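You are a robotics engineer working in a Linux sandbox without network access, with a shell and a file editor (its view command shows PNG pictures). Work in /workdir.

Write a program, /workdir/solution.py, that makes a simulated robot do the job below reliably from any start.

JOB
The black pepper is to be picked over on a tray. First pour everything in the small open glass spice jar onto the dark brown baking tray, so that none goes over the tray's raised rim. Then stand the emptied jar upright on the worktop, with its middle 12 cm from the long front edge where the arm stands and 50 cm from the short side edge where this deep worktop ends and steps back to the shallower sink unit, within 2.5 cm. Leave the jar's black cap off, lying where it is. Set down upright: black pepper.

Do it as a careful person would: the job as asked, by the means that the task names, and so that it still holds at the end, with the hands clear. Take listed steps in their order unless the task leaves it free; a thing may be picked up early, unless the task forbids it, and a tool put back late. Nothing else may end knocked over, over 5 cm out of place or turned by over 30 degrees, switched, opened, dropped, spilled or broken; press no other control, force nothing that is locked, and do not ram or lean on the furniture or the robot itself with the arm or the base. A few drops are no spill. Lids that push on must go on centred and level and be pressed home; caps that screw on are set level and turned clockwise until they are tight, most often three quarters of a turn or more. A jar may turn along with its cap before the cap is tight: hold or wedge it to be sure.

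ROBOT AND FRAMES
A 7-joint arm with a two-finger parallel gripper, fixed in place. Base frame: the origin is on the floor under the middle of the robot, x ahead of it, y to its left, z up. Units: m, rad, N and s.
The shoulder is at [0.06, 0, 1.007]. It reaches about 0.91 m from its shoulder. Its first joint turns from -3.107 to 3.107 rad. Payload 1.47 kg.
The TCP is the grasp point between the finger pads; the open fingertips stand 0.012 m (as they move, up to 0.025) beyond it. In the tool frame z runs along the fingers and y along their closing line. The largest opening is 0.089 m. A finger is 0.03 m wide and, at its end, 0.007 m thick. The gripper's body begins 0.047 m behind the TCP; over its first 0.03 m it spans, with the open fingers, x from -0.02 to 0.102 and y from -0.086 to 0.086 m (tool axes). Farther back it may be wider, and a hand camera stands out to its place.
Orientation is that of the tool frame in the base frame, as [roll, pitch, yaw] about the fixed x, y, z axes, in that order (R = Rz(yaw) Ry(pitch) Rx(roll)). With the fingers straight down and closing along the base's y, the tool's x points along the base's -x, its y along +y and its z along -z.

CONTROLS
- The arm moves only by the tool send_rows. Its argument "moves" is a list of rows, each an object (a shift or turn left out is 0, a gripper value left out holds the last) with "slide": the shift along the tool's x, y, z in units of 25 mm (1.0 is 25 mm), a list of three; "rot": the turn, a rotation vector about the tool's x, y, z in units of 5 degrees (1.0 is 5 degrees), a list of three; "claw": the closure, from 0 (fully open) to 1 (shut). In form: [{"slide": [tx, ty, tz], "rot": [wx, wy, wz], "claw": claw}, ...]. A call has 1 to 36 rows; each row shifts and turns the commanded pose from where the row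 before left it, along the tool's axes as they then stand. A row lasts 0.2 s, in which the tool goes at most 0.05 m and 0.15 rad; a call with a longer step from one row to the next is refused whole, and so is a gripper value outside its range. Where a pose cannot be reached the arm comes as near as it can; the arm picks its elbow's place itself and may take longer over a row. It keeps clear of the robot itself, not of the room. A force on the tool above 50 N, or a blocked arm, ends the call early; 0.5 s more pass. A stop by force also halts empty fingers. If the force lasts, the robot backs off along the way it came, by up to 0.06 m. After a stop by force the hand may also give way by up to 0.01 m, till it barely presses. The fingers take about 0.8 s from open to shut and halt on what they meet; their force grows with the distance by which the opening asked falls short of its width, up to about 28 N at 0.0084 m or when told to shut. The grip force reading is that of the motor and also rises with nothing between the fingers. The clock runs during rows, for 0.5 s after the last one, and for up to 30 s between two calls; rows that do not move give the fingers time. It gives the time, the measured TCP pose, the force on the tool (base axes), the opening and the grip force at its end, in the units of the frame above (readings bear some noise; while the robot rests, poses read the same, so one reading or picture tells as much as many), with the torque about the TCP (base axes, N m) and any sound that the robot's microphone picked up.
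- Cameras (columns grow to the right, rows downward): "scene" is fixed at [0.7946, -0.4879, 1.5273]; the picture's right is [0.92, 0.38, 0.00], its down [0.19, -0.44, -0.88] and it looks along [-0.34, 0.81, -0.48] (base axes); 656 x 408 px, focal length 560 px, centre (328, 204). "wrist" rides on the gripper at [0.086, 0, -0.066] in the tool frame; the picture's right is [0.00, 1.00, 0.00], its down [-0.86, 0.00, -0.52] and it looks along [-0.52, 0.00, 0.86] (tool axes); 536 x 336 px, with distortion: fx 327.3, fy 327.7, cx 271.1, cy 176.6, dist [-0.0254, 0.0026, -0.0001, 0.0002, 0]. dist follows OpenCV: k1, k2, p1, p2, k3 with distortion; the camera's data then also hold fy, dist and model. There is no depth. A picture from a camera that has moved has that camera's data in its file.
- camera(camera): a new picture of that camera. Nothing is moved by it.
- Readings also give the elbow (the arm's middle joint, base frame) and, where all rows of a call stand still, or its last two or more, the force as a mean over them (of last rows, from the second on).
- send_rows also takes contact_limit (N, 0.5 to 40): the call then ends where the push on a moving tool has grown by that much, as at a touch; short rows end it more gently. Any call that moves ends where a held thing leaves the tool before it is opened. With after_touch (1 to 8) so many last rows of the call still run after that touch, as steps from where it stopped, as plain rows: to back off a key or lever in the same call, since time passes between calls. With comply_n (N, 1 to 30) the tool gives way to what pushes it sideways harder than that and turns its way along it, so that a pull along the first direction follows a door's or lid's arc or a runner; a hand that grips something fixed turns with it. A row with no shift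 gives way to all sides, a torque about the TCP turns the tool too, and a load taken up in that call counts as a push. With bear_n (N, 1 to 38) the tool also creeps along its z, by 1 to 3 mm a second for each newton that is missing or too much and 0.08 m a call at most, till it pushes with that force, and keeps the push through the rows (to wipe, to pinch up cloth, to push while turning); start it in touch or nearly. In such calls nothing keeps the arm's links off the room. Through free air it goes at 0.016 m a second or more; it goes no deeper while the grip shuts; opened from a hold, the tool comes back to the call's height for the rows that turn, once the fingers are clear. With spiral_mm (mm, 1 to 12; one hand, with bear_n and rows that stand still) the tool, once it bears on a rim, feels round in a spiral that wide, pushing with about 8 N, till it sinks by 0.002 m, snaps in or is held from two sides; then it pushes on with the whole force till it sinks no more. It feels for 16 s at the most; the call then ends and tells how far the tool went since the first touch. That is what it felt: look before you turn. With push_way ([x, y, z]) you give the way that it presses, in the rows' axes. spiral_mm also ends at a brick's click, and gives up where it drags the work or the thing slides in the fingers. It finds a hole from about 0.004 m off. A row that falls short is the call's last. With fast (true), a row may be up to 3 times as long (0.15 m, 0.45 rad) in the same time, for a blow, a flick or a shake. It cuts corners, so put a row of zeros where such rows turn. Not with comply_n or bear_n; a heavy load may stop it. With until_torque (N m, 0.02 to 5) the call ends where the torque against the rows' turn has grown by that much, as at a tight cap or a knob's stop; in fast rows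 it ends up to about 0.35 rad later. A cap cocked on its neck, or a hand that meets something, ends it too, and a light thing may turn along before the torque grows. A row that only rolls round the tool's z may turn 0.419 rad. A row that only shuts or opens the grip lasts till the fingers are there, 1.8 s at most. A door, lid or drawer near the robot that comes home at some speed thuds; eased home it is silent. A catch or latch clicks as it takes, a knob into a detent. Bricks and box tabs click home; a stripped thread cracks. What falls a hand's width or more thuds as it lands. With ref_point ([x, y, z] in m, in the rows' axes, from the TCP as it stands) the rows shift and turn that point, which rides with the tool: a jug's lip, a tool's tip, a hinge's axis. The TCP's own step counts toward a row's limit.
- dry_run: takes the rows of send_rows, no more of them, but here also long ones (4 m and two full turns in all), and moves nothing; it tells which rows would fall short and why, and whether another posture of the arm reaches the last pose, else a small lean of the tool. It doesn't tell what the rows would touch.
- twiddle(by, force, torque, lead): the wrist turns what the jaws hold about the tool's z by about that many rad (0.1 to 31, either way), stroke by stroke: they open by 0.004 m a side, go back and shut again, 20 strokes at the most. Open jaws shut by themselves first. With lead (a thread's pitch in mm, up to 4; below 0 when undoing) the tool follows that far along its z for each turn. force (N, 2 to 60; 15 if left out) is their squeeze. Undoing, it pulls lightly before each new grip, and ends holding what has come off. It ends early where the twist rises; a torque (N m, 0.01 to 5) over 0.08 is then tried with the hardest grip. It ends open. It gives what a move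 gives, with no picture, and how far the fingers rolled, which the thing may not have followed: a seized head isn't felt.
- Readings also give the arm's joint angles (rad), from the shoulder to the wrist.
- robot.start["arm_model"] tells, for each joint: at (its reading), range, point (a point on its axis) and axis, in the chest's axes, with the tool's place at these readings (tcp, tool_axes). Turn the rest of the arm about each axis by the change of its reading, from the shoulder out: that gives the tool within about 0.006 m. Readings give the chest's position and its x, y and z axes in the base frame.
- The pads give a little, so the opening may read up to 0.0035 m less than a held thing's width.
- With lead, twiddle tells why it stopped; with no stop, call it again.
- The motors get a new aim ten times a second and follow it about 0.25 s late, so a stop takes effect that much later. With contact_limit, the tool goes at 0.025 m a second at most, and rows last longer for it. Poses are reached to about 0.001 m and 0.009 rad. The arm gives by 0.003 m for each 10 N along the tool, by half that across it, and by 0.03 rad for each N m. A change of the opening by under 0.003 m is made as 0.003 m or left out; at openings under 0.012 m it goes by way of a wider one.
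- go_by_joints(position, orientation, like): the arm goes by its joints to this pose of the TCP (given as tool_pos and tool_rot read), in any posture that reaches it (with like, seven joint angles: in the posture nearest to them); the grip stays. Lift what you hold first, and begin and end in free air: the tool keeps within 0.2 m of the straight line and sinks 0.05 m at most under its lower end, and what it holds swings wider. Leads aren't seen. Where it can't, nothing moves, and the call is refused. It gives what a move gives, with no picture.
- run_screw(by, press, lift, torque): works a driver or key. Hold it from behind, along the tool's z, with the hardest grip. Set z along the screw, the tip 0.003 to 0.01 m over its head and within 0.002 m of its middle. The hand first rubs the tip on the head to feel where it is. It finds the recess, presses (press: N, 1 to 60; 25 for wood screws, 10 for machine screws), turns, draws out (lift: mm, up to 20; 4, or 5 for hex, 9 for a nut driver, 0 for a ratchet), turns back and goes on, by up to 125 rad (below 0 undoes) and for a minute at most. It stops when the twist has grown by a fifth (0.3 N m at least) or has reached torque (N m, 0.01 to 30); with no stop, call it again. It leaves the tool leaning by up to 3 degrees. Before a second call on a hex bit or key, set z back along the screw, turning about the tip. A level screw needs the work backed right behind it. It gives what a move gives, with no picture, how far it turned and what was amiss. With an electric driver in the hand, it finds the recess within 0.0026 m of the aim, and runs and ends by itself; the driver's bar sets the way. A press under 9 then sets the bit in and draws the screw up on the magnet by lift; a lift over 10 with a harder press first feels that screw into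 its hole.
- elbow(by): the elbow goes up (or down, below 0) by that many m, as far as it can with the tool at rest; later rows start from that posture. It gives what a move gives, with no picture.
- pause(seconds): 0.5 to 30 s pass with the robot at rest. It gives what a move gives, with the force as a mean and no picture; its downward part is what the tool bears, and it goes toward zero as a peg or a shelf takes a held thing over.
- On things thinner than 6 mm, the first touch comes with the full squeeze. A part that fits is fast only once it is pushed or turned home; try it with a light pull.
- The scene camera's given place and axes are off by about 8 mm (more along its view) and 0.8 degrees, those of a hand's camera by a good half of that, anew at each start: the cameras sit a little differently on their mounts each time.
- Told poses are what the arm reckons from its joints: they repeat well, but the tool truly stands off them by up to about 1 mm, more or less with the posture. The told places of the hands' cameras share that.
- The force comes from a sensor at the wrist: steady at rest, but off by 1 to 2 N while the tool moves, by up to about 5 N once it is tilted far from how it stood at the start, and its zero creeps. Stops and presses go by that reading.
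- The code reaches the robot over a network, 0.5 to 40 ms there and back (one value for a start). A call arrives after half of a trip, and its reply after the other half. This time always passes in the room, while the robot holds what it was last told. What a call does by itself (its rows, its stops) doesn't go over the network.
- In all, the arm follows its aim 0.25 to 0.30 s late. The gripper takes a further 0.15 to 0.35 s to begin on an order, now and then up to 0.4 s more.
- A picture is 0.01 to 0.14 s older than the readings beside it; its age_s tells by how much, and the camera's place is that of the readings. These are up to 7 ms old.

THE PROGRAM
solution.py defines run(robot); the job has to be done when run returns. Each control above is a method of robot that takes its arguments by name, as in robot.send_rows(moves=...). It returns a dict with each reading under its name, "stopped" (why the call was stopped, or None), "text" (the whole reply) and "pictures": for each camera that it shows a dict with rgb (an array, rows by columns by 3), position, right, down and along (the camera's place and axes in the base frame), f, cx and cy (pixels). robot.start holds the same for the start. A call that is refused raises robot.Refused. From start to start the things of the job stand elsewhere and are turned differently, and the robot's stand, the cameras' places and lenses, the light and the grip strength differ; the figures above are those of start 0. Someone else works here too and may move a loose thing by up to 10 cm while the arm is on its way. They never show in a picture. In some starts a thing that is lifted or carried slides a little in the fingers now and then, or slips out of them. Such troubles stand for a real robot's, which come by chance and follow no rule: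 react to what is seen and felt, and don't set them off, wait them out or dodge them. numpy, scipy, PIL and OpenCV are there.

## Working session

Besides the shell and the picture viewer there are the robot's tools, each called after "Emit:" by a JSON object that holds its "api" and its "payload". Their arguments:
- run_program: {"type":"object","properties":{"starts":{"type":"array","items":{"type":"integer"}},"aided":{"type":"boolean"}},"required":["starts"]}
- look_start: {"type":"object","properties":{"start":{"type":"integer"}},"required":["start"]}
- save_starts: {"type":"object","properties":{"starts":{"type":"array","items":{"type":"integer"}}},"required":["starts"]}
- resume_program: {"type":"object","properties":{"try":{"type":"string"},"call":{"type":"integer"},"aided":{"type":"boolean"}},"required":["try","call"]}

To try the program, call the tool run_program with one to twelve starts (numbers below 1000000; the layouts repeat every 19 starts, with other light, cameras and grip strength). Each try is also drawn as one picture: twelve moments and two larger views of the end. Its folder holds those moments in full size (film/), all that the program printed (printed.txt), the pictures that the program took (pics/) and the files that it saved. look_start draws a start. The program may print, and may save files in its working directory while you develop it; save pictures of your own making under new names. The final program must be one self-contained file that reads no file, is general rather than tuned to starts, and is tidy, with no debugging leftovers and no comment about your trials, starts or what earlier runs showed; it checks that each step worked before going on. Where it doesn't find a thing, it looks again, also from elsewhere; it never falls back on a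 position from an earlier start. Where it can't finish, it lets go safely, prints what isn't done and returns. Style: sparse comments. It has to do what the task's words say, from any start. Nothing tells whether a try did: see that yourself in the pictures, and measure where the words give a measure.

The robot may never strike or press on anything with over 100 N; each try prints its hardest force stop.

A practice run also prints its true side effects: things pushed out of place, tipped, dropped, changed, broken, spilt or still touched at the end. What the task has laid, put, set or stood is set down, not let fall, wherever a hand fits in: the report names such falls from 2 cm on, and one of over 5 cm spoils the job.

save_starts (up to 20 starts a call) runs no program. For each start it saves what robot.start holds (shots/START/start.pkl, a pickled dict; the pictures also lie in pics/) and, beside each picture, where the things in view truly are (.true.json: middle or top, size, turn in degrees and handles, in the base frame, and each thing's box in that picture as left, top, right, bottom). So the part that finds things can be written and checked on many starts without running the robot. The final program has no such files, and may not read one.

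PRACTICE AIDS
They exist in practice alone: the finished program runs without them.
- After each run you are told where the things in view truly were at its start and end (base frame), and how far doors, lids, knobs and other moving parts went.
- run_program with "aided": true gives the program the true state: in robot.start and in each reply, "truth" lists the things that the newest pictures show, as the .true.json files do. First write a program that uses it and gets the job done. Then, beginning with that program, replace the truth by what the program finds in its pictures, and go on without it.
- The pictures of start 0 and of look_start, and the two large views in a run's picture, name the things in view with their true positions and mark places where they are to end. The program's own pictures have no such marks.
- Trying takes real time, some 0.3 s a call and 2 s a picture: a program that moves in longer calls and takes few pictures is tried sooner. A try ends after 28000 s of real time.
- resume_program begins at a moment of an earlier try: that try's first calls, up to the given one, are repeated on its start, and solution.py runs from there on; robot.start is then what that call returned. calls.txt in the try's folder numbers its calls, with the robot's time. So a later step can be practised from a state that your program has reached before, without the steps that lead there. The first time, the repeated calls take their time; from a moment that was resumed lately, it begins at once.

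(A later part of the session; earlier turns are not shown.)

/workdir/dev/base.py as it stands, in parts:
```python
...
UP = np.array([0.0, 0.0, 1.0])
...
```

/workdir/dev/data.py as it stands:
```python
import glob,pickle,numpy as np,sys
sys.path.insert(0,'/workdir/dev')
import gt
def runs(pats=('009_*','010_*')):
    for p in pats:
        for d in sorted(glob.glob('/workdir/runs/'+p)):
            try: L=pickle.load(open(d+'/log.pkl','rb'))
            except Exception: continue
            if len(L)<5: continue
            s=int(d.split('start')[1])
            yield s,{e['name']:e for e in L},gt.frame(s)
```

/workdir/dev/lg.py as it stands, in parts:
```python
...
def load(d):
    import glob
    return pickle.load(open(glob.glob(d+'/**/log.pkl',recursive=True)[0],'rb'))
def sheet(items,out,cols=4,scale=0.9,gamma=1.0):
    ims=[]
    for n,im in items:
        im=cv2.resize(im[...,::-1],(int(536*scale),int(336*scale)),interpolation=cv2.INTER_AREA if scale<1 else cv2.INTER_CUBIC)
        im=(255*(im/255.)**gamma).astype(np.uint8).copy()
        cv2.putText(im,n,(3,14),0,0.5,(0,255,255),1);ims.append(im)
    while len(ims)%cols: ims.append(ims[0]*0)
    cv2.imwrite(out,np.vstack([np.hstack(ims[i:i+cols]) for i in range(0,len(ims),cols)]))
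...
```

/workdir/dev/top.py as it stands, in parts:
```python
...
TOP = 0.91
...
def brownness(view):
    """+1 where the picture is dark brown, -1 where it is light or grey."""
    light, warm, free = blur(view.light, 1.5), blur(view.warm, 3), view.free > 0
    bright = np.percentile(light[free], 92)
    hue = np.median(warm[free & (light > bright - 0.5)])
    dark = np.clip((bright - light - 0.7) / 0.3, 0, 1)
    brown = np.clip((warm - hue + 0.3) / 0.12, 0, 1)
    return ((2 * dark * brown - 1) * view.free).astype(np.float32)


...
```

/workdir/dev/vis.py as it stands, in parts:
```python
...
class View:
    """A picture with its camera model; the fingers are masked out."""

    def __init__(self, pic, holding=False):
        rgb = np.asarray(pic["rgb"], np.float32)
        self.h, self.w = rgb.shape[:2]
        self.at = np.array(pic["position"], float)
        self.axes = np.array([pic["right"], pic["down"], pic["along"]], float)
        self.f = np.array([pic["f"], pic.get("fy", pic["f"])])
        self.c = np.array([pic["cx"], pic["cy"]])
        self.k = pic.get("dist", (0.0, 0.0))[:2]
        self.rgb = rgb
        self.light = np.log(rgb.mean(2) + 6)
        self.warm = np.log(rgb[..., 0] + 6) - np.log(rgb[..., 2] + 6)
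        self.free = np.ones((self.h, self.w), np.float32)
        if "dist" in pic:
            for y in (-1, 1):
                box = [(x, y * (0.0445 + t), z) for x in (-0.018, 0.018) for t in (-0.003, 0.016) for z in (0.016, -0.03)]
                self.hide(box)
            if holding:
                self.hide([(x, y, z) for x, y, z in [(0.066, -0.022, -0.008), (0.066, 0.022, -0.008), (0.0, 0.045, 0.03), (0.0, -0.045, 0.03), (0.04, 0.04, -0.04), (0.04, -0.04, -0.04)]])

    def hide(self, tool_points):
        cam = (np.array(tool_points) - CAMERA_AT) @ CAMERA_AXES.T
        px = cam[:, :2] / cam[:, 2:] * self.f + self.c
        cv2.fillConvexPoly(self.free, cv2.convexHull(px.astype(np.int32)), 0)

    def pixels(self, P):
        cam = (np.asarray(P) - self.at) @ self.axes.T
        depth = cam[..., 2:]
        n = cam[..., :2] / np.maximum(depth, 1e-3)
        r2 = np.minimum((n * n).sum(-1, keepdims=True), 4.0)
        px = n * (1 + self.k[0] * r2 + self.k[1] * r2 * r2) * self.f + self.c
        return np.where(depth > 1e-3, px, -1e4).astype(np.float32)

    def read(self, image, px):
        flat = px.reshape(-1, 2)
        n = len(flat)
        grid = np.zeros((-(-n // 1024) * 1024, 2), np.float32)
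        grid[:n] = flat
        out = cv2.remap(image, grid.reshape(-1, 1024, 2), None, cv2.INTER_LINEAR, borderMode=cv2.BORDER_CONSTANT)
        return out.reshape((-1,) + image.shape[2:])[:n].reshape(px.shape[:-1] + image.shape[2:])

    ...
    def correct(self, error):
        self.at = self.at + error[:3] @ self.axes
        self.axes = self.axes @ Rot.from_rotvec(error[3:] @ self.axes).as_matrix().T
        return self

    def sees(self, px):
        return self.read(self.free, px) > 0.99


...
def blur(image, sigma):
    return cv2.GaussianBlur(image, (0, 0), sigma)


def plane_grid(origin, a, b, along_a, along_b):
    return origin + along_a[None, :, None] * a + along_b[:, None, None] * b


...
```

View /workdir/dev/a.png

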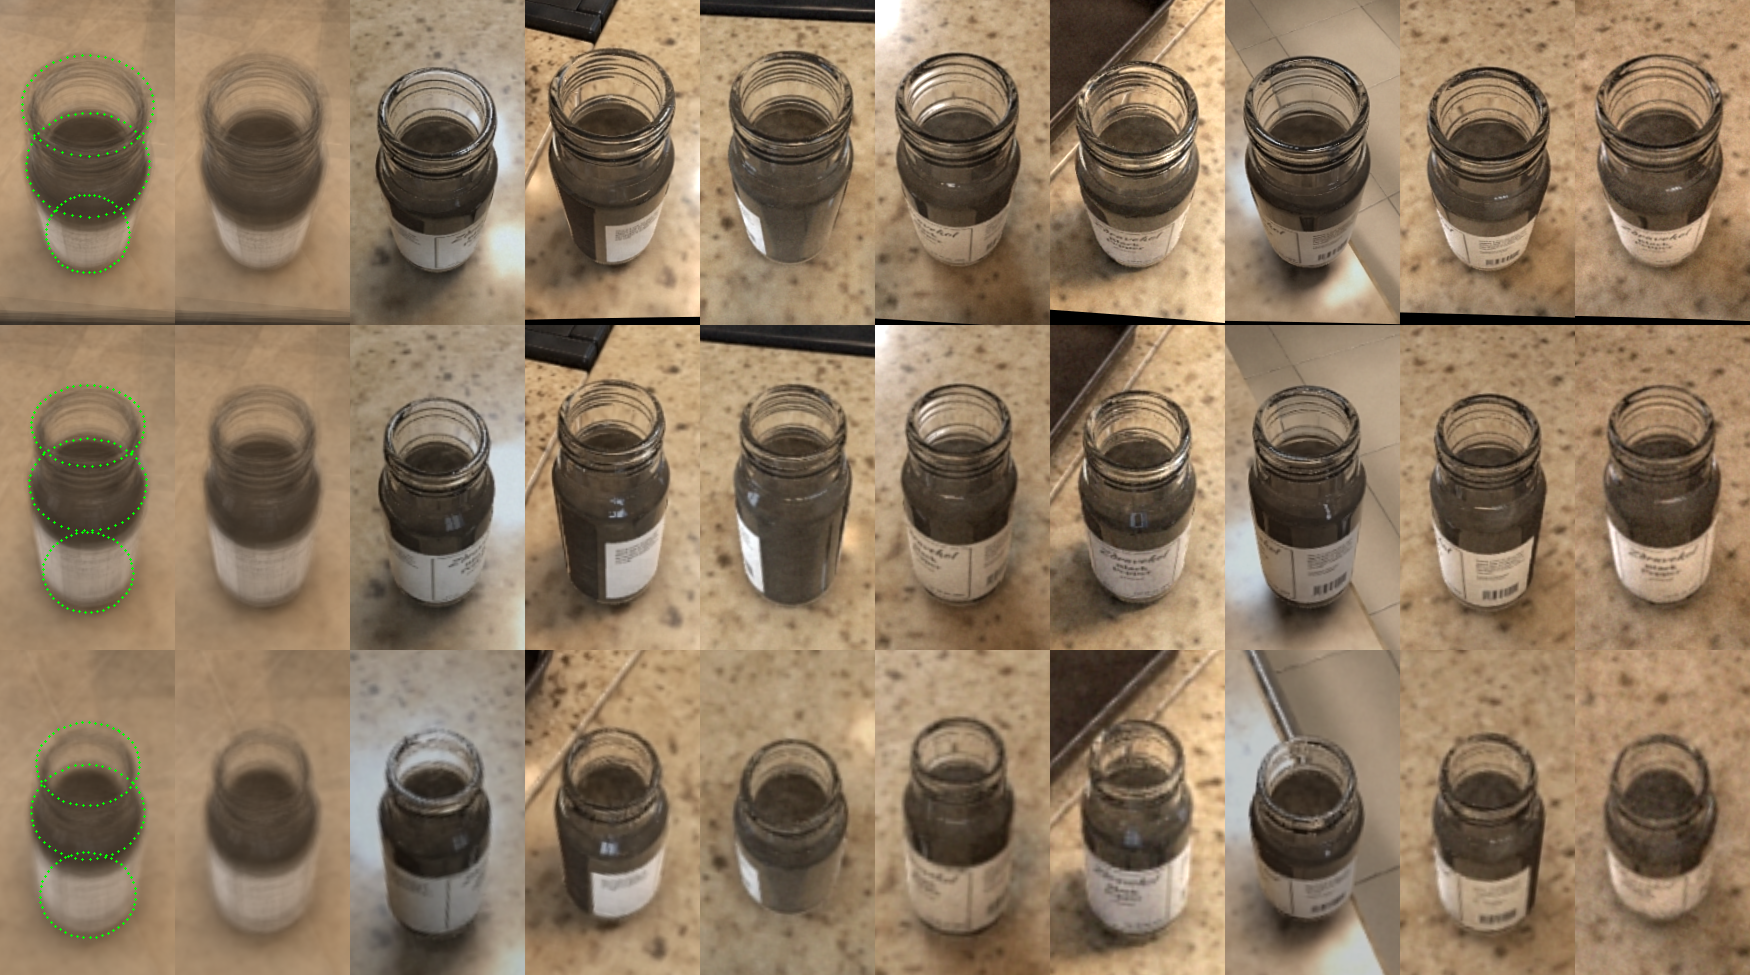

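```bash
cd /workdir && python3 - <<'EOF'
s=open('dev/vis.py').read()
s=s.replace("self.warm = np.log(rgb[..., 0] + 6) - np.log(rgb[..., 2] + 6)","self.warm = np.log(blur(rgb[..., 0], 1) + 1) - np.log(blur(rgb[..., 2], 1) + 1)")
a=s.index('            for y in (-1, 1):');b=s.index('    def hide')
s=s[:a]+'''            for side in (-1, 1):
                self.hide([(x, side * (width / 2 + t), z) for x in (-0.016, 0.016) for t, z in
                           ((-0.002, 0.026 - 0.15 * width), (0.009, 0.026 - 0.15 * width), (0.0, -0.04), (0.03, -0.04))])

'''+s[b:]
s=s.replace("holding=False","width=0.089")
open('dev/vis.py','w').write(s)
s=open('dev/top.py').read()
s=s.replace("brown = np.clip((warm - hue + 0.3) / 0.12, 0, 1)","brown = np.clip((warm - hue + 0.13) / 0.12, 0, 1)")
s+='''

JAR_RADIUS, JAR_HEIGHT, NECK_RADIUS, FILL_HEIGHT = 0.0208, 0.099, 0.0158, 0.07


def edge_directions(view, sigma):
    """Edge directions as doubled-angle vectors, near unit length along clean edges."""
    gy, gx = np.gradient(blur(view.light, 0.7))
    norm = gx * gx + gy * gy + 0.015 ** 2
    return blur(np.dstack([gy * gy - gx * gx, -2 * gx * gy]) / norm[..., None], sigma) * view.free[..., None]


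def jar_outline(eye, bases, axis):
    """Points and tangents of the outline of jars standing on bases, and their weights."""
    out = eye - bases
    out -= (out * axis).sum(-1, keepdims=True) * axis
    distance = np.linalg.norm(out, axis=-1, keepdims=True) + 1e-6
    near = out / distance
    side = np.cross(axis, near)
    graze = np.arccos(np.minimum(JAR_RADIUS / distance, 1))
    aslant = np.minimum(distance / 0.12, 1)
    ring, half, ones = np.linspace(0, 2 * np.pi, 32, endpoint=False), np.linspace(-1, 1, 12), np.ones_like(distance)
    parts = [(NECK_RADIUS, ones * ring, JAR_HEIGHT, ones, 1), (JAR_RADIUS, np.pi + (np.pi - graze) * half, FILL_HEIGHT, ones, 1),
             (JAR_RADIUS, graze * half, 0.003, aslant, 1)]
    parts += [(JAR_RADIUS, s * graze * np.ones(12), np.linspace(0.008, 0.064, 12)[:, None], aslant, 0) for s in (-1, 1)]
    axis, near, side, bases = [np.broadcast_to(a, bases.shape)[:, None] for a in (axis, near, side, bases)]
    points, tangents, weights = [], [], []
    for radius, angle, height, weight, is_ring in parts:
        c, s = np.cos(angle)[..., None], np.sin(angle)[..., None]
        points.append(bases + radius * (c * near + s * side) + height * axis)
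        tangents.append(c * side - s * near if is_ring else axis + 0 * c)
        weights.append(weight + 0 * angle)
    return np.hstack(points), np.hstack(tangents), np.hstack(weights)


def outline_match(view, edges, points, tangents, weights):
    px = view.pixels(points)
    t = view.pixels(points + 0.001 * tangents) - px
    tx, ty = t[..., 0], t[..., 1]
    e = view.read(edges, px)
    agree = (e[..., 0] * (tx * tx - ty * ty) + e[..., 1] * 2 * tx * ty) / (tx * tx + ty * ty + 1e-9)
    return (agree * weights).sum(-1) / weights.sum(-1), (view.sees(px) * weights).sum(-1) / weights.sum(-1)


def jar_scores(views, bases, step):
    total, seen = np.zeros(len(bases)), np.zeros(len(bases))
    for view in views:
        scale = view.f[0] / (view.at[2] - TOP) / 1.2
        edges = edge_directions(view, max(1.0, 0.5 * step * scale))
        for part in np.array_split(np.flatnonzero(view.sees(view.pixels(bases + 0.06 * UP))), len(bases) // 3000 + 1):
            if len(part):
                score, share = outline_match(view, edges, *jar_outline(view.at, bases[part], UP))
                total[part] += score
                seen[part] += share
    return total / np.maximum(seen, min(len(views), 3) * 0.8)


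def fit_jar(views, middle, reach):
    """The likeliest place of the standing jar within reach of middle, and its score."""
    for step in (0.003, 0.0007):
        span = np.arange(-reach, reach, step)
        bases = plane_grid(middle, X, Y, span, span).reshape(-1, 3)
        keep = np.zeros(len(bases), bool)
        for view in views:
            shade = (np.percentile(view.light, 85) - blur(view.light, 2)).astype(np.float32)
            keep |= view.read(shade * view.free, view.pixels(bases + 0.06 * UP)) > 0.3
        bases = bases[keep]
        if not len(bases):
            return middle, 0.0
        scores = jar_scores(views, bases, step)
        middle, reach = bases[scores.argmax()], 0.005
        if step > 0.001:
            far = np.linalg.norm(bases - middle, axis=1) > 0.03
            fit_jar.info = (scores.max(), scores[far].max() if far.any() else 0)
    return middle, scores.max()
'''
open('dev/top.py','w').write(s)
EOF
cat > dev/t7.py <<'EOF'
import sys,time;sys.path.insert(0,'/workdir/dev')
from top import *
import data,lg,pickle
np.set_printoptions(suppress=True,precision=2,linewidth=200)
M=pickle.load(open('/workdir/dev/mount.pkl','rb'))
for s,L,(c,u,v) in data.runs():
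    e=M.get(s,np.zeros(6));t=time.time()
    vs=[View(L[n]['pic']).correct(e) for n in 'A1 A2 B1 B2 C1 C2 D1 D2 T1'.split()]
    J=L['T1']['truth']['black pepper jar']['centre']
    P,q=fit_jar(vs,np.r_[[0.06,0]+0.45*v,TOP],0.6)
    out='%d %s %.2f %s t%.0f'%(s,((P-J)[:2]*1e3).round(),q,np.round(fit_jar.info,2),time.time()-t)
    for n in('hi','pre','near','tpre','thi'):
        if n not in L: continue
        j=L[n]['truth']['black pepper jar'];J=np.array(j['centre']);R=L[n]['R'];f=R[:,2]*[1,1,0];f/=np.linalg.norm(f)
        P,q=fit_jar([View(L[n]['pic']).correct(e)],np.r_[J[:2]+0.02,TOP],0.15)
        out+=' | %s %s %.2f %s%s'%(n,(np.array([(P-J)@f,(P-J)@R[:,1]])*1e3).round(),q,np.round(fit_jar.info,2),'L'*(j['tilt']>20))
    print(out)
EOF
python3 dev/t7.py
```

```text
39 [ 4. -5.] 0.49 [0.48 0.29] t3 | hi [-1.  5.] 0.59 [0.58 0.24] | pre [-1.  5.] 0.59 [0.54 0.22] | near [-1.  5.] 0.60 [0.52 0.16] | tpre [ 2. -5.] 0.32 [0.26 0.2 ] | thi [1. 1.] 0.29 [0.28 0.21]
41 [-0. -0.] 0.58 [0.55 0.24] t3 | hi [ 1. -1.] 0.67 [0.59 0.33] | pre [ 0. -1.] 0.62 [0.47 0.23] | near [-0.  0.] 0.70 [0.53 0.19] | tpre [-23. -37.] 0.23 [0.21 0.2 ]L | thi [25. 81.] 0.33 [0.31 0.26]L
42 [-3.  2.] 0.60 [0.58 0.36] t2 | hi [-1. -1.] 0.59 [0.54 0.18] | pre [-2. -0.] 0.62 [0.56 0.17] | near [-2. -1.] 0.63 [0.56 0.16] | tpre [-7.  0.] 0.46 [0.43 0.16] | thi [-6. -1.] 0.39 [0.37 0.31]
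43 [ 1. -2.] 0.59 [0.59 0.23] t2 | hi [ 4. -1.] 0.66 [0.62 0.17] | pre [5. 0.] 0.56 [0.49 0.18] | near [4. 1.] 0.59 [0.51 0.2 ] | tpre [11.  6.] 0.37 [0.33 0.33] | thi [6. 4.] 0.36 [0.34 0.34]
44 [-1. -2.] 0.64 [0.63 0.23] t3 | hi [-0. -1.] 0.60 [0.59 0.23] | pre [ 0. -1.] 0.60 [0.53 0.28] | near [-0.  0.] 0.60 [0.52 0.21] | tpre [ 1. -2.] 0.58 [0.53 0.24] | thi [ 2. -2.] 0.58 [0.57 0.29]
45 [3. 0.] 0.52 [0.52 0.29] t3 | hi [ 2. -0.] 0.59 [0.56 0.14] | pre [1. 1.] 0.60 [0.54 0.21] | near [ 4. -1.] 0.59 [0.5  0.17] | tpre [3. 0.] 0.38 [0.34 0.21] | thi [ 2. -1.] 0.39 [0.37 0.28]
46 [ 2. -2.] 0.57 [0.57 0.31] t2 | hi [ 1. -0.] 0.64 [0.61 0.17] | pre [-3.  0.] 0.61 [0.54 0.28] | near [1. 2.] 0.65 [0.53 0.27] | tpre [9. 2.] 0.44 [0.39 0.28] | thi [6. 1.] 0.39 [0.37 0.27]
47 [-2.  1.] 0.54 [0.5  0.34] t2 | hi [ 4. -1.] 0.60 [0.57 0.17] | pre [ 3. -2.] 0.61 [0.54 0.21] | near [ 3. -3.] 0.62 [0.5  0.11] | tpre [22. 18.] 0.00 [0.5  0.11]L | thi [ 74. 161.] 0.12 [0.09 0.02]L
48 [1. 1.] 0.52 [0.51 0.21] t2 | hi [5. 2.] 0.56 [0.52 0.29] | pre [ 5. -1.] 0.61 [0.55 0.26] | near [ 5. -1.] 0.57 [0.5  0.24] | tpre [12. -1.] 0.24 [0.2  0.19]L | thi [ 6. -1.] 0.27 [0.26 0.24]L
49 [ 1. -1.] 0.58 [0.57 0.23] t3 | hi [ 3. -1.] 0.52 [0.45 0.23] | pre [ 2. -2.] 0.58 [0.51 0.16] | near [ 1. -1.] 0.60 [0.49 0.18] | tpre [-23.  21.] 0.20 [0.19 0.17]L | thi [-25.  24.] 0.33 [0.3  0.23]L
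50 [-0.  1.] 0.59 [0.59 0.22] t3 | hi [ 1. -0.] 0.59 [0.57 0.26] | pre [ 3. -1.] 0.61 [0.54 0.24] | near [2. 1.] 0.59 [0.51 0.17] | tpre [ 7. -0.] 0.41 [0.39 0.21] | thi [-4. -3.] 0.45 [0.44 0.22]
51 [ 3. -2.] 0.53 [0.52 0.27] t3 | hi [ 2. -2.] 0.59 [0.52 0.2 ] | pre [ 3. -3.] 0.57 [0.48 0.19] | near [ 2. -3.] 0.58 [0.5  0.23] | tpre [ 2. 24.] 0.18 [0.16 0.15]L | thi [-94.  91.] 0.39 [0.35 0.29]L
52 [0. 1.] 0.61 [0.61 0.31] t3 | hi [ 3. -0.] 0.59 [0.57 0.2 ] | pre [3. 2.] 0.62 [0.56 0.29] | near [ 3. -0.] 0.67 [0.53 0.24] | tpre [3. 1.] 0.37 [0.33 0.25] | thi [-8.  1.] 0.39 [0.33 0.26]
53 [ 0. -0.] 0.63 [0.6 0.2] t3 | hi [-0.  0.] 0.61 [0.55 0.23] | pre [-1.  0.] 0.65 [0.53 0.25] | near [-1.  1.] 0.62 [0.49 0.11] | tpre [ 6. -1.] 0.40 [0.34 0.19] | thi [ 4. -1.] 0.44 [0.4  0.23]
54 [-1.  1.] 0.60 [0.57 0.29] t2 | hi [ 0. -1.] 0.58 [0.54 0.22] | pre [-1.  1.] 0.63 [0.54 0.19] | near [-2. -1.] 0.58 [0.48 0.19] | tpre [ 1. -3.] 0.62 [0.52 0.22] | thi [ 2. -1.] 0.53 [0.52 0.22]
55 [1. 0.] 0.58 [0.57 0.22] t3 | hi [ 0. -2.] 0.58 [0.56 0.2 ] | pre [2. 0.] 0.61 [0.55 0.23] | near [ 2. -2.] 0.63 [0.51 0.17] | tpre [ 2. -3.] 0.27 [0.24 0.21]L | thi [ 9. -5.] 0.30 [0.28 0.27]L
56 [ 2. -1.] 0.62 [0.61 0.21] t3 | hi [2. 1.] 0.58 [0.55 0.16] | pre [2. 3.] 0.61 [0.52 0.2 ] | near [2. 3.] 0.58 [0.5  0.16]
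57 [ 0. -1.] 0.56 [0.54 0.31] t2 | hi [1. 2.] 0.56 [0.53 0.22] | pre [2. 1.] 0.57 [0.5  0.26] | near [1. 0.] 0.61 [0.51 0.25] | tpre [2. 2.] 0.56 [0.51 0.24] | thi [3. 1.] 0.59 [0.55 0.29]
```

```bash
cd /workdir && cat >> dev/top.py <<'EOF'


def fit_held(view, tcp, axis, ahead):
    """Where the held jar's foot is: how far down its axis from the TCP and how far ahead, and the fit's score."""
    drops, leads = np.meshgrid(np.arange(0.025, 0.085, 0.0007), np.arange(-0.012, 0.0121, 0.0007))
    bases = tcp - drops.reshape(-1, 1) * axis + leads.reshape(-1, 1) * ahead
    edges = edge_directions(view, 1.5)
    angle = np.linspace(-1.5, 1.5, 40)[:, None]
    spokes = np.cos(angle) * ahead + np.sin(angle) * np.cross(axis, ahead)

    def ring(radius, height):
        points = bases[:, None] + height * axis + radius * spokes
        score, share = outline_match(view, edges, points, np.cross(axis, spokes), np.ones(points.shape[:2]))
        return score / np.maximum(share, 0.5)

    scores = ring(NECK_RADIUS + fit_held.dr, JAR_HEIGHT) - ring(NECK_RADIUS + fit_held.dr+0.0012, JAR_HEIGHT) + fit_held.k * ring(JAR_RADIUS, FILL_HEIGHT)
    best = scores.argmax()
    return drops.flat[best], leads.flat[best], scores[best]
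EOF
cat > dev/t8.py <<'EOF'
import sys,time;sys.path.insert(0,'/workdir/dev')
from top import *
import data,lg,pickle
np.set_printoptions(suppress=True,precision=2,linewidth=200)
M=pickle.load(open('/workdir/dev/mount.pkl','rb'))
fit_held.dr=float(sys.argv[1]);fit_held.k=float(sys.argv[2])
for s,L,(c,u,v) in data.runs():
    e=M.get(s,np.zeros(6));out=str(s)
    for n in('closed','lift','mid','over','back','mid2'):
        if n not in L: continue
        j=L[n]['truth']['black pepper jar'];J=np.array(j['centre']);R=L[n]['R'];p=L[n]['p'];f=R[:,2]*[1,1,0];f/=np.linalg.norm(f)
        w=View(L[n]['pic'],L[n]['width']).correct(e);w.free[:]=1
        d,l,q=fit_held(w,p,UP,f)
        td=p[2]-J[2]+0.05;tl=(J-p)@f
        out+=' | %s %2.0f %+3.0f %+3.0f q%.2f%s'%(n,td*1e3,(d-td)*1e3,(l-tl)*1e3,q,'T'*(j['tilt']>5))
    print(out)
EOF
python3 dev/t8.py 0.0003 0.5
```

```text
39 | closed 47 -13  -8 q0.37 | lift 61 -17  -9 q0.38 | mid 61 -24 -12 q0.35 | over 61 -11  +2 q0.47 | back 61 -30 -11 q0.47 | mid2 61 -24 -13 q0.37
41 | closed 47  -1  -1 q1.03 | lift 56  -1  -1 q0.86 | mid 56  -2  -1 q0.66 | over 56  -1  -1 q0.76 | back 56  +4  +2 q0.66 | mid2 56  +9  +2 q0.58
42 | closed 47  +3  +2 q0.83 | lift 61 -12  -3 q0.55 | mid 61  +9  -4 q0.54 | over 61  +4  -3 q0.58 | back 61  -3  -3 q0.55 | mid2 62  -8  -4 q0.54
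43 | closed 48  -3  +2 q0.93 | lift 45  -4  +1 q0.78 | mid 45  -4  +2 q0.85 | over 45  -4  +6 q0.56 | back 45  -5  +0 q0.61 | mid2 45  -5  +0 q0.80
44 | closed 47  +1  +1 q0.84 | lift 69  -2  -0 q0.74 | mid 69  -1  +1 q0.67 | over 68  -3  -1 q0.68 | back 68  -2  -1 q0.68 | mid2 68  -2  -0 q0.51
45 | closed 47 +11  +5 q0.81 | lift 75  -6  -1 q0.55 | mid 77  -2  +0 q0.60 | over 77  -0  +1 q0.54 | back 72  +0  -5 q0.55T | mid2 72  -4  -7 q0.73T
46 | closed 46  -5  -2 q0.80 | lift 44  -4  -1 q0.73 | mid 44  -4  -1 q0.76 | over 44 +12  +8 q0.46 | back 43  +5  +7 q0.54 | mid2 44  -4  -2 q0.71
47 | closed 47  -7  -1 q0.70 | lift 114 -34  -6 q0.48 | mid 114 -51  -6 q0.46 | over 109 -25 +16 q0.42T | back 113 -29 +14 q0.33T | mid2 114 -40 +11 q0.31T
48 | closed 47  -1  +4 q0.61 | lift 50  +0  +4 q0.74 | mid 50  -5  +2 q0.86 | over 50  -1  +3 q0.62 | back 45  -5  +7 q0.72T | mid2 44  -1  +7 q0.76T
49 | closed 47  -4  -1 q0.76 | lift 47  -1  +2 q0.77 | mid 47  -4  +0 q0.74 | over 47  -3  +0 q0.78 | back 47  -6  -0 q0.79 | mid2 47  -4  +0 q0.72
50 | closed 47  -2  +1 q0.72 | lift 63  -3  +0 q0.82 | mid 64  -7  -1 q0.76 | over 63  -4  +1 q0.72 | back 63  -6  -0 q0.76 | mid2 62  -7  -1 q0.70
51 | closed 47  -5  -1 q0.89 | lift 95 -10  +2 q0.52 | mid 100 -26  -2 q0.41 | over 101 -40 +20 q0.44 | back 101 -27  -2 q0.50 | mid2 100 -19  -2 q0.40
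52 | closed 48  -4  -0 q0.71 | lift 63 +11 +11 q0.61 | mid 63 -12  -5 q0.54 | over 63  +0  +3 q0.67 | back 63  -0  +2 q0.69 | mid2 63  +0  +3 q0.56
53 | closed 47  -0  -0 q0.92 | lift 58  +9  -1 q0.78 | mid 61 +22  +4 q0.53T | over 61  +6  +5 q0.49T | back 60  +6  +4 q0.46T | mid2 61 -13  -5 q0.41T
54 | closed 48  -2  -1 q0.77 | lift 62  -5  -2 q0.76 | mid 61  -7  -4 q0.69 | over 62  -5  -3 q0.71 | back 61  -5  -3 q0.65 | mid2 62  -7  -3 q0.77
55 | closed 47  -5  -1 q0.80 | lift 67  +7  +3 q0.73 | mid 67  -4  +1 q0.63 | over 67  -9  -1 q0.58 | back 67  -4  +0 q0.68 | mid2 67  +4  +3 q0.63
56 | closed 48  -7  -2 q0.73 | lift 126 -45 -12 q0.44 | mid 130 -101 +296 q0.17 | over 130 -105 +434 q0.30
57 | closed 47 +18  +7 q0.67 | lift 57  -6  -2 q0.65 | mid 57  +2  +2 q0.51 | over 60  +2  +2 q0.58 | back 56  -7  -5 q0.63 | mid2 56  +3  +2 q0.70
```

```bash
cd /workdir && python3 - <<'EOF'
s=open('dev/top.py').read()
s=s[:s.index('def fit_held')]+'''def held_drop(view, tcp, axis, ahead):
    """How far down its axis from the TCP the held jar's foot is, told by the far half of its rim."""
    drops = np.arange(0.02, 0.085, 0.0005)
    edges = edge_directions(view, 1.5)
    angle = np.linspace(-1.0, 1.0, 60)[:, None]
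    spokes = np.cos(angle) * ahead + np.sin(angle) * np.cross(axis, ahead)
    points = (tcp + (JAR_HEIGHT - drops[:, None]) * axis)[:, None] + (NECK_RADIUS + 0.0007) * spokes
    scores, _ = outline_match(view, edges, points, np.cross(axis, spokes), np.ones(points.shape[:2]))
    held_drop.info = scores
    return drops[np.argmax(scores > 0.6 * scores.max())], scores.max()
'''
open('dev/top.py','w').write(s)
EOF
cat > dev/t8.py <<'EOF'
import sys,time;sys.path.insert(0,'/workdir/dev')
from top import *
import data,lg,pickle
np.set_printoptions(suppress=True,precision=2,linewidth=200)
M=pickle.load(open('/workdir/dev/mount.pkl','rb'))
for s,L,(c,u,v) in data.runs():
    e=M.get(s,np.zeros(6));out=str(s)
    for n in('closed','lift','mid','over','back','mid2'):
        if n not in L: continue
        j=L[n]['truth']['black pepper jar'];J=np.array(j['centre']);R=L[n]['R'];p=L[n]['p'];f=R[:,2]*[1,1,0];f/=np.linalg.norm(f)
        w=View(L[n]['pic'],L[n]['width']).correct(e);w.free[:]=1
        td=p[2]-J[2]+0.05;tl=(J-p)@f
        d,q=held_drop(w,p+tl*f,UP,f)
        out+=' | %s %2.0f %+3.0f q%.2f%s'%(n,td*1e3,(d-td)*1e3,q,'T'*(j['tilt']>5))
    print(out)
EOF
python3 dev/t8.py
```

```text
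39 | closed 47 -17 q0.43 | lift 61  -1 q0.44 | mid 61 -40 q0.43 | over 61 -14 q0.56 | back 61 -14 q0.58 | mid2 61 -39 q0.49
41 | closed 47  +1 q0.81 | lift 56  +0 q0.80 | mid 56  +1 q0.72 | over 56  +0 q0.76 | back 56  +1 q0.80 | mid2 56  +5 q0.74
42 | closed 47  +0 q0.84 | lift 61 -17 q0.70 | mid 61 -10 q0.73 | over 61 -12 q0.75 | back 61 -11 q0.76 | mid2 62 -11 q0.72
43 | closed 48  -5 q0.83 | lift 45  -5 q0.86 | mid 45  -7 q0.70 | over 45  -7 q0.80 | back 45  -5 q0.81 | mid2 45  -6 q0.72
44 | closed 47  -0 q0.78 | lift 69  -1 q0.71 | mid 69  -2 q0.67 | over 68  +1 q0.71 | back 68  +0 q0.73 | mid2 68  -1 q0.63
45 | closed 47  -4 q0.81 | lift 75 -29 q0.68 | mid 77  -2 q0.56 | over 77  -1 q0.64 | back 72  +7 q0.62T | mid2 72  +7 q0.69T
46 | closed 46  -2 q0.74 | lift 44  -3 q0.77 | mid 44  -3 q0.74 | over 44  -2 q0.81 | back 43  -2 q0.77 | mid2 44 -23 q0.72
47 | closed 47  -5 q0.70 | lift 114 -94 q0.13 | mid 114 -89 q0.14 | over 109 -85 q0.04T | back 113 -93 q0.00T | mid2 114 -94 q0.00T
48 | closed 47  -5 q0.74 | lift 50 -12 q0.70 | mid 50 -10 q0.74 | over 50  -8 q0.70 | back 45 -16 q0.71T | mid2 44 -15 q0.61T
49 | closed 47  -3 q0.79 | lift 47  -9 q0.70 | mid 47  -6 q0.68 | over 47  -5 q0.67 | back 47  -4 q0.71 | mid2 47  -6 q0.63
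50 | closed 47  -3 q0.77 | lift 63  -3 q0.78 | mid 64  -6 q0.64 | over 63  -6 q0.71 | back 63  -5 q0.70 | mid2 62  -5 q0.62
51 | closed 47  -3 q0.79 | lift 95 -30 q0.59 | mid 100 -33 q0.62 | over 101 -39 q0.55 | back 101 -34 q0.60 | mid2 100 -36 q0.59
52 | closed 48  -4 q0.83 | lift 63  -4 q0.77 | mid 63  -4 q0.65 | over 63  -4 q0.76 | back 63  -3 q0.71 | mid2 63  -4 q0.65
53 | closed 47  +0 q0.84 | lift 58  -0 q0.83 | mid 61 -36 q0.61T | over 61  -7 q0.82T | back 60  -6 q0.83T | mid2 61  -6 q0.60T
54 | closed 48  +1 q0.76 | lift 62  +0 q0.71 | mid 61  +2 q0.60 | over 62  +2 q0.74 | back 61  +3 q0.73 | mid2 62  +1 q0.59
55 | closed 47  -3 q0.73 | lift 67  -4 q0.67 | mid 67  -5 q0.65 | over 67  -6 q0.54 | back 67  -5 q0.59 | mid2 67  -3 q0.61
56 | closed 48  -3 q0.73 | lift 126 -103 q0.32 | mid 130 -110 q0.00 | over 130 -110 q0.00
57 | closed 47  -2 q0.71 | lift 57  -3 q0.71 | mid 57  -1 q0.72 | over 60  -0 q0.77 | back 56  +2 q0.81 | mid2 56  +0 q0.73
```

```bash
cd /workdir && cat > dev/t9.py <<'EOF'
import sys,time;sys.path.insert(0,'/workdir/dev')
from top import *
import data,lg,pickle
np.set_printoptions(suppress=True,precision=2,linewidth=200)
items=[]
for s,L,(c,u,v) in data.runs():
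    out=str(s)+' dip%.0f'%np.degrees(np.arcsin(-L['lift']['R'][2,2]))
    for n in('lift','mid','over','r180','back','mid2'):
        if n not in L: continue
        j=L[n]['truth']['black pepper jar'];J=np.array(j['centre']);R=L[n]['R'];p=L[n]['p']
        out+=' | %s %s t%d w%.0f'%(n,(R.T@(J-p)*1e3).round()[[0,2]],j['tilt'],L[n]['width']*1e3)
        if s in(42,45,48,53) and n!='r180': items.append((str(s)+n,L[n]['pic']['rgb']))
    print(out)
lg.sheet(items,'/workdir/dev/a.png',cols=5,scale=0.62)
EOF
python3 dev/t9.py
```

```text
39 dip27 | lift [-9.  6.] t1 w42 | mid [-9.  6.] t0 w42 | over [-9.  7.] t0 w42 | r180 [-8.  6.] t147 w42 | back [-9.  7.] t0 w42 | mid2 [-9.  7.] t0 w42
41 dip28 | lift [-4.  6.] t0 w42 | mid [-4.  5.] t0 w42 | over [-4.  5.] t0 w42 | r180 [-4.  5.] t146 w41 | back [-5.  2.] t1 w41 | mid2 [-5.  3.] t1 w41
42 dip40 | lift [-10.   5.] t0 w42 | mid [-10.   6.] t0 w42 | over [-9.  5.] t0 w42 | r180 [-11.   5.] t135 w42 | back [-10.   5.] t0 w42 | mid2 [-10.   6.] t0 w42
43 dip30 | lift [ 3. -5.] t0 w43 | mid [ 2. -5.] t0 w43 | over [ 3. -5.] t0 w43 | r180 [ 4. -6.] t144 w43 | back [ 3. -5.] t0 w43 | mid2 [ 3. -5.] t0 w43
44 dip33 | lift [-13.  14.] t0 w42 | mid [-14.  14.] t0 w42 | over [-13.  14.] t0 w42 | r180 [-14.  13.] t141 w42 | back [-13.  13.] t0 w42 | mid2 [-13.  13.] t0 w42
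45 dip21 | lift [-23.   9.] t0 w41 | mid [-26.  10.] t3 w41 | over [-26.  10.] t3 w41 | r180 [-18.  10.] t142 w41 | back [-20.   9.] t10 w41 | mid2 [-20.   9.] t10 w41
46 dip24 | lift [7. 1.] t0 w42 | mid [7. 0.] t0 w42 | over [7. 1.] t0 w42 | r180 [7. 1.] t151 w42 | back [8. 0.] t1 w42 | mid2 [7. 1.] t0 w42
47 dip39 | lift [-46.  45.] t4 w43 | mid [-47.  44.] t4 w33 | over [-55.  26.] t25 w33 | r180 [-55.  26.] t160 w33 | back [-60.  27.] t21 w32 | mid2 [-60.  27.] t20 w32
48 dip40 | lift [-1. -2.] t1 w41 | mid [-1. -2.] t1 w41 | over [-1. -2.] t1 w41 | r180 [ 3. -3.] t138 w41 | back [ 3. -5.] t6 w41 | mid2 [ 3. -5.] t6 w41
49 dip41 | lift [ 3. -1.] t0 w42 | mid [ 3. -1.] t0 w42 | over [ 3. -1.] t0 w42 | r180 [ 2. -2.] t133 w42 | back [ 3. -1.] t0 w42 | mid2 [ 3. -1.] t0 w42
50 dip34 | lift [-8. 11.] t0 w42 | mid [-9. 10.] t1 w42 | over [-9. 10.] t0 w42 | r180 [-9. 11.] t140 w42 | back [-9. 10.] t0 w42 | mid2 [-8. 10.] t0 w42
51 dip40 | lift [-37.  25.] t4 w38 | mid [-43.  26.] t2 w33 | over [-44.  26.] t2 w33 | r180 [-41.  25.] t131 w32 | back [-45.  26.] t3 w32 | mid2 [-45.  25.] t3 w32
52 dip24 | lift [-11.   6.] t1 w42 | mid [-12.   5.] t0 w42 | over [-12.   5.] t0 w42 | r180 [-13.   5.] t150 w42 | back [-11.   6.] t0 w42 | mid2 [-11.   5.] t0 w42
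53 dip27 | lift [-6.  5.] t1 w41 | mid [-6. 12.] t7 w41 | over [-6. 11.] t7 w41 | r180 [-7. 11.] t154 w41 | back [-6. 12.] t7 w41 | mid2 [-6. 11.] t7 w41
54 dip28 | lift [-12.   3.] t0 w42 | mid [-11.   2.] t0 w42 | over [-11.   3.] t0 w42 | r180 [-12.   3.] t146 w42 | back [-11.   3.] t0 w42 | mid2 [-12.   3.] t0 w42
55 dip38 | lift [-11.  14.] t0 w43 | mid [-10.  14.] t0 w43 | over [-10.  14.] t0 w43 | r180 [-11.  15.] t136 w43 | back [-10.  14.] t0 w43 | mid2 [-10.  14.] t0 w43
56 dip24 | lift [-69.  31.] t0 w26 | mid [-186. -230.] t0 w0 | over [-246. -366.] t0 w0
57 dip25 | lift [-7.  1.] t0 w42 | mid [-8. -2.] t1 w41 | over [-11.  -1.] t2 w41 | r180 [-8. -1.] t147 w41 | back [-7. -1.] t3 w41 | mid2 [-7. -2.] t2 w41
```

View /workdir/dev/a.png

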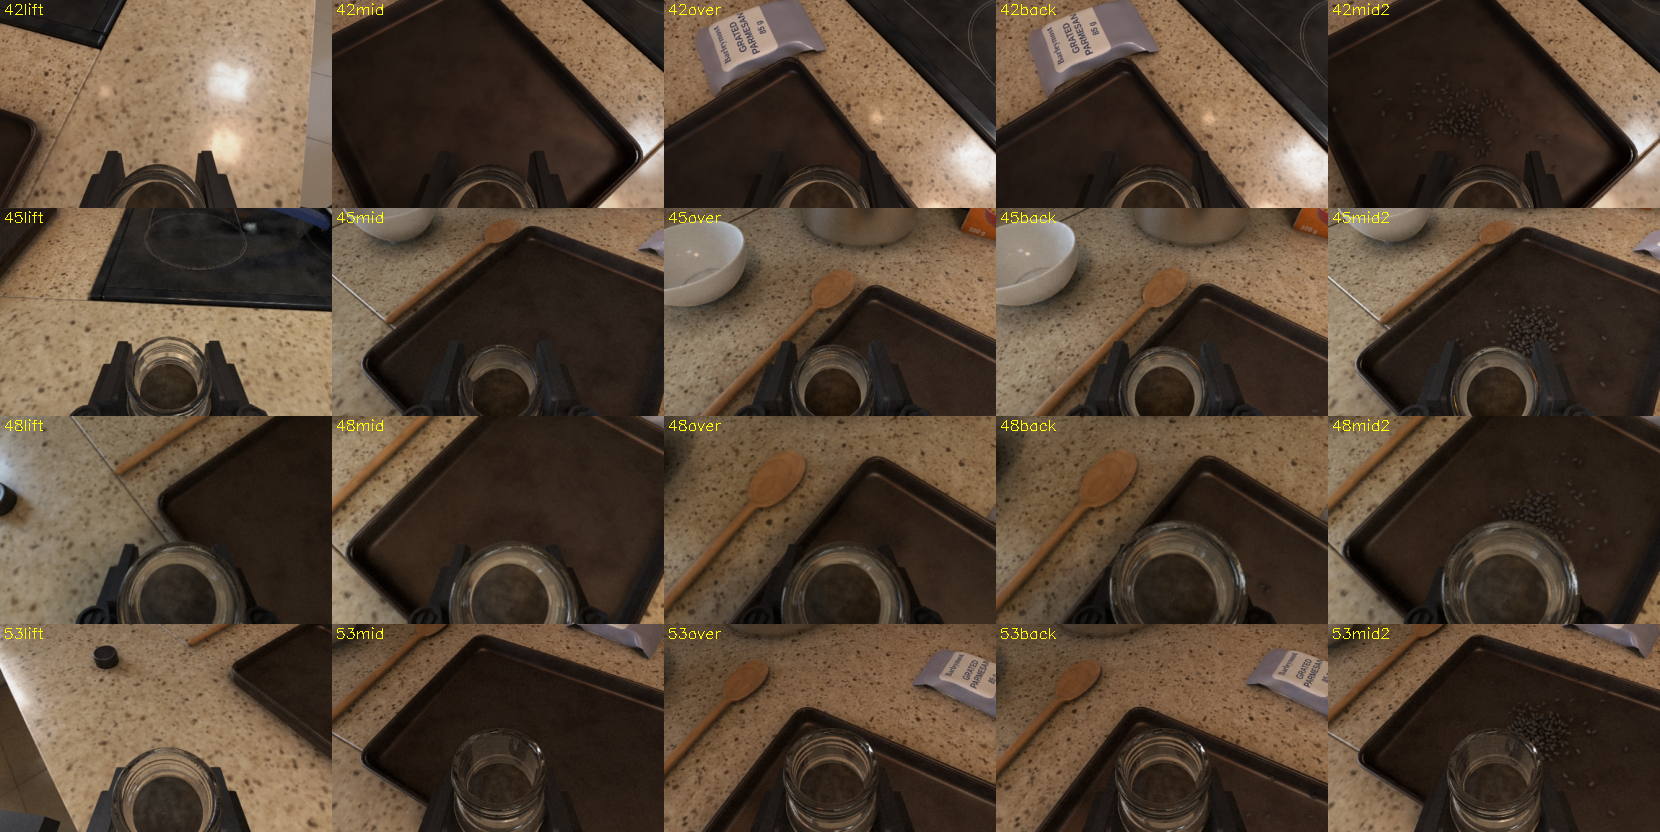

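```bash
cd /workdir && python3 - <<'EOF'
s=open('dev/top.py').read()
s=s[:s.index('def held_drop')]+'''def dark_disc(view, centres, axis, ahead, radius):
    """How clearly the picture gets darker inward across circles round the given centres."""
    angle = np.linspace(-1.9, 1.9, 60)[:, None]
    spokes = np.cos(angle) * ahead + np.sin(angle) * np.cross(axis, ahead)
    light = blur(view.light, 1.0)
    outer, inner = [view.pixels(centres[..., None, :] + (radius + d) * spokes) for d in (0.0005, -0.0005)]
    seen = view.sees(outer) & view.sees(inner)
    return (np.clip(view.read(light, outer) - view.read(light, inner), -0.3, 0.3) * seen).sum(-1) / np.maximum(seen.sum(-1), 25) / 0.3
'''
open('dev/top.py','w').write(s)
EOF
cat > dev/t8.py <<'EOF'
import sys,time;sys.path.insert(0,'/workdir/dev')
from top import *
import data,lg,pickle
np.set_printoptions(suppress=True,precision=2,linewidth=200)
M=pickle.load(open('/workdir/dev/mount.pkl','rb'))
items=[]
for s,L,(c,u,v) in data.runs():
    e=M.get(s,np.zeros(6));out=str(s)
    for n in('closed','lift'):
        j=L[n]['truth']['black pepper jar'];J=np.array(j['centre']);R=L[n]['R'];p=L[n]['p'];f=R[:,2]*[1,1,0];f/=np.linalg.norm(f)
        w=View(L[n]['pic'],L[n]['width']).correct(e);w.free[:]=1;im=L[n]['pic']['rgb'].copy()
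        for r,z in((0.0168,0.098),(0.0175,0.072)):
            dz,dl=np.meshgrid(np.arange(-.012,.012,.0005),np.arange(-.008,.008,.0003))
            C=J+(z-0.05+dz[...,None])*UP+dl[...,None]*f
            sc=dark_disc(w,C,UP,f,r);k=np.unravel_index(sc.argmax(),sc.shape)
            out+=' | %s %+5.1f %+4.1f q%.2f'%(n,dz[k]*1e3,dl[k]*1e3,sc[k])
            t=np.linspace(0,6.28,80)[:,None]
            for x,y in w.pixels(C[k]+r*(np.cos(t)*X+np.sin(t)*Y)): cv2.circle(im,(int(x),int(y)),1,(0,255,0),-1)
        items.append(cv2.resize(im[140:,130:410,::-1],None,fx=.85,fy=.85))
    print(out)
cv2.imwrite('/workdir/dev/a.png',np.vstack([np.hstack(items[i:i+6]) for i in range(0,36,6)]))
EOF
python3 dev/t8.py
```

```text
39 | closed  -5.0 -6.5 q0.32 | closed  +9.0 +1.3 q0.32 | lift  -7.0 -7.7 q0.23 | lift  +7.5 -2.3 q0.27
41 | closed -10.5 +6.4 q0.68 | closed -11.5 +2.5 q0.64 | lift  -8.5 +2.2 q0.71 | lift  +8.5 +6.7 q0.67
42 | closed  -7.0 +1.6 q0.78 | closed -10.5 +1.0 q0.73 | lift -12.0 +2.8 q0.52 | lift  +6.5 +3.1 q0.47
43 | closed  +3.0 +2.5 q0.91 | closed -10.5 +6.4 q0.95 | lift  -2.5 +5.5 q0.76 | lift -11.5 +4.6 q0.99
44 | closed  -1.0 +1.3 q0.85 | closed -12.0 +4.9 q0.60 | lift  -5.0 +1.9 q0.75 | lift  +7.0 +7.9 q0.53
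45 | closed  +7.5 -2.6 q0.53 | closed  -7.5 +3.7 q0.61 | lift  +4.5 -0.5 q0.49 | lift -12.0 +5.5 q0.65
46 | closed  +4.0 -1.7 q0.85 | closed  -4.5 +1.6 q0.55 | lift  +5.0 -2.6 q0.62 | lift  -2.0 +3.4 q0.57
47 | closed  -3.0 +4.9 q0.70 | closed  -1.5 +2.5 q0.41 | lift  -6.0 -4.7 q0.40 | lift -12.0 -0.8 q0.43
48 | closed  +1.0 +4.0 q0.54 | closed  -1.5 +3.1 q0.60 | lift +11.5 +3.7 q0.29 | lift  -4.5 +0.7 q0.68
49 | closed  +3.5 -0.2 q0.63 | closed  -4.0 +5.8 q0.67 | lift  -2.5 +0.4 q0.64 | lift  -7.5 -1.7 q0.82
50 | closed  +1.5 +1.3 q0.84 | closed -11.5 +7.9 q0.74 | lift  +7.5 -2.0 q0.64 | lift -12.0 +2.8 q0.65
51 | closed  +5.5 -1.4 q0.59 | closed  -4.5 +1.6 q0.59 | lift -11.0 -0.2 q0.28 | lift -12.0 +4.6 q0.33
52 | closed -10.5 +3.7 q0.72 | closed -10.5 +5.5 q0.99 | lift  +3.5 +0.4 q0.51 | lift -12.0 +6.4 q0.69
53 | closed  +2.0 -1.7 q0.79 | closed -12.0 +2.2 q0.84 | lift  -5.0 +3.1 q0.67 | lift -12.0 +2.5 q0.79
54 | closed  -6.0 +3.1 q0.81 | closed -12.0 +1.9 q0.60 | lift  +8.0 -3.8 q0.42 | lift -12.0 +0.4 q0.63
55 | closed  +4.0 -0.5 q0.71 | closed  -5.5 +2.5 q0.53 | lift  -6.0 +2.5 q0.37 | lift  -8.0 -1.1 q0.53
56 | closed  +7.5 -3.5 q0.69 | closed  -5.0 +1.9 q0.53 | lift -10.5 -4.7 q0.50 | lift -12.0 +1.3 q0.70
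57 | closed  +0.0 +2.2 q0.57 | closed  +4.0 -1.4 q0.51 | lift  -0.5 +1.3 q0.51 | lift -12.0 +7.6 q0.46
```

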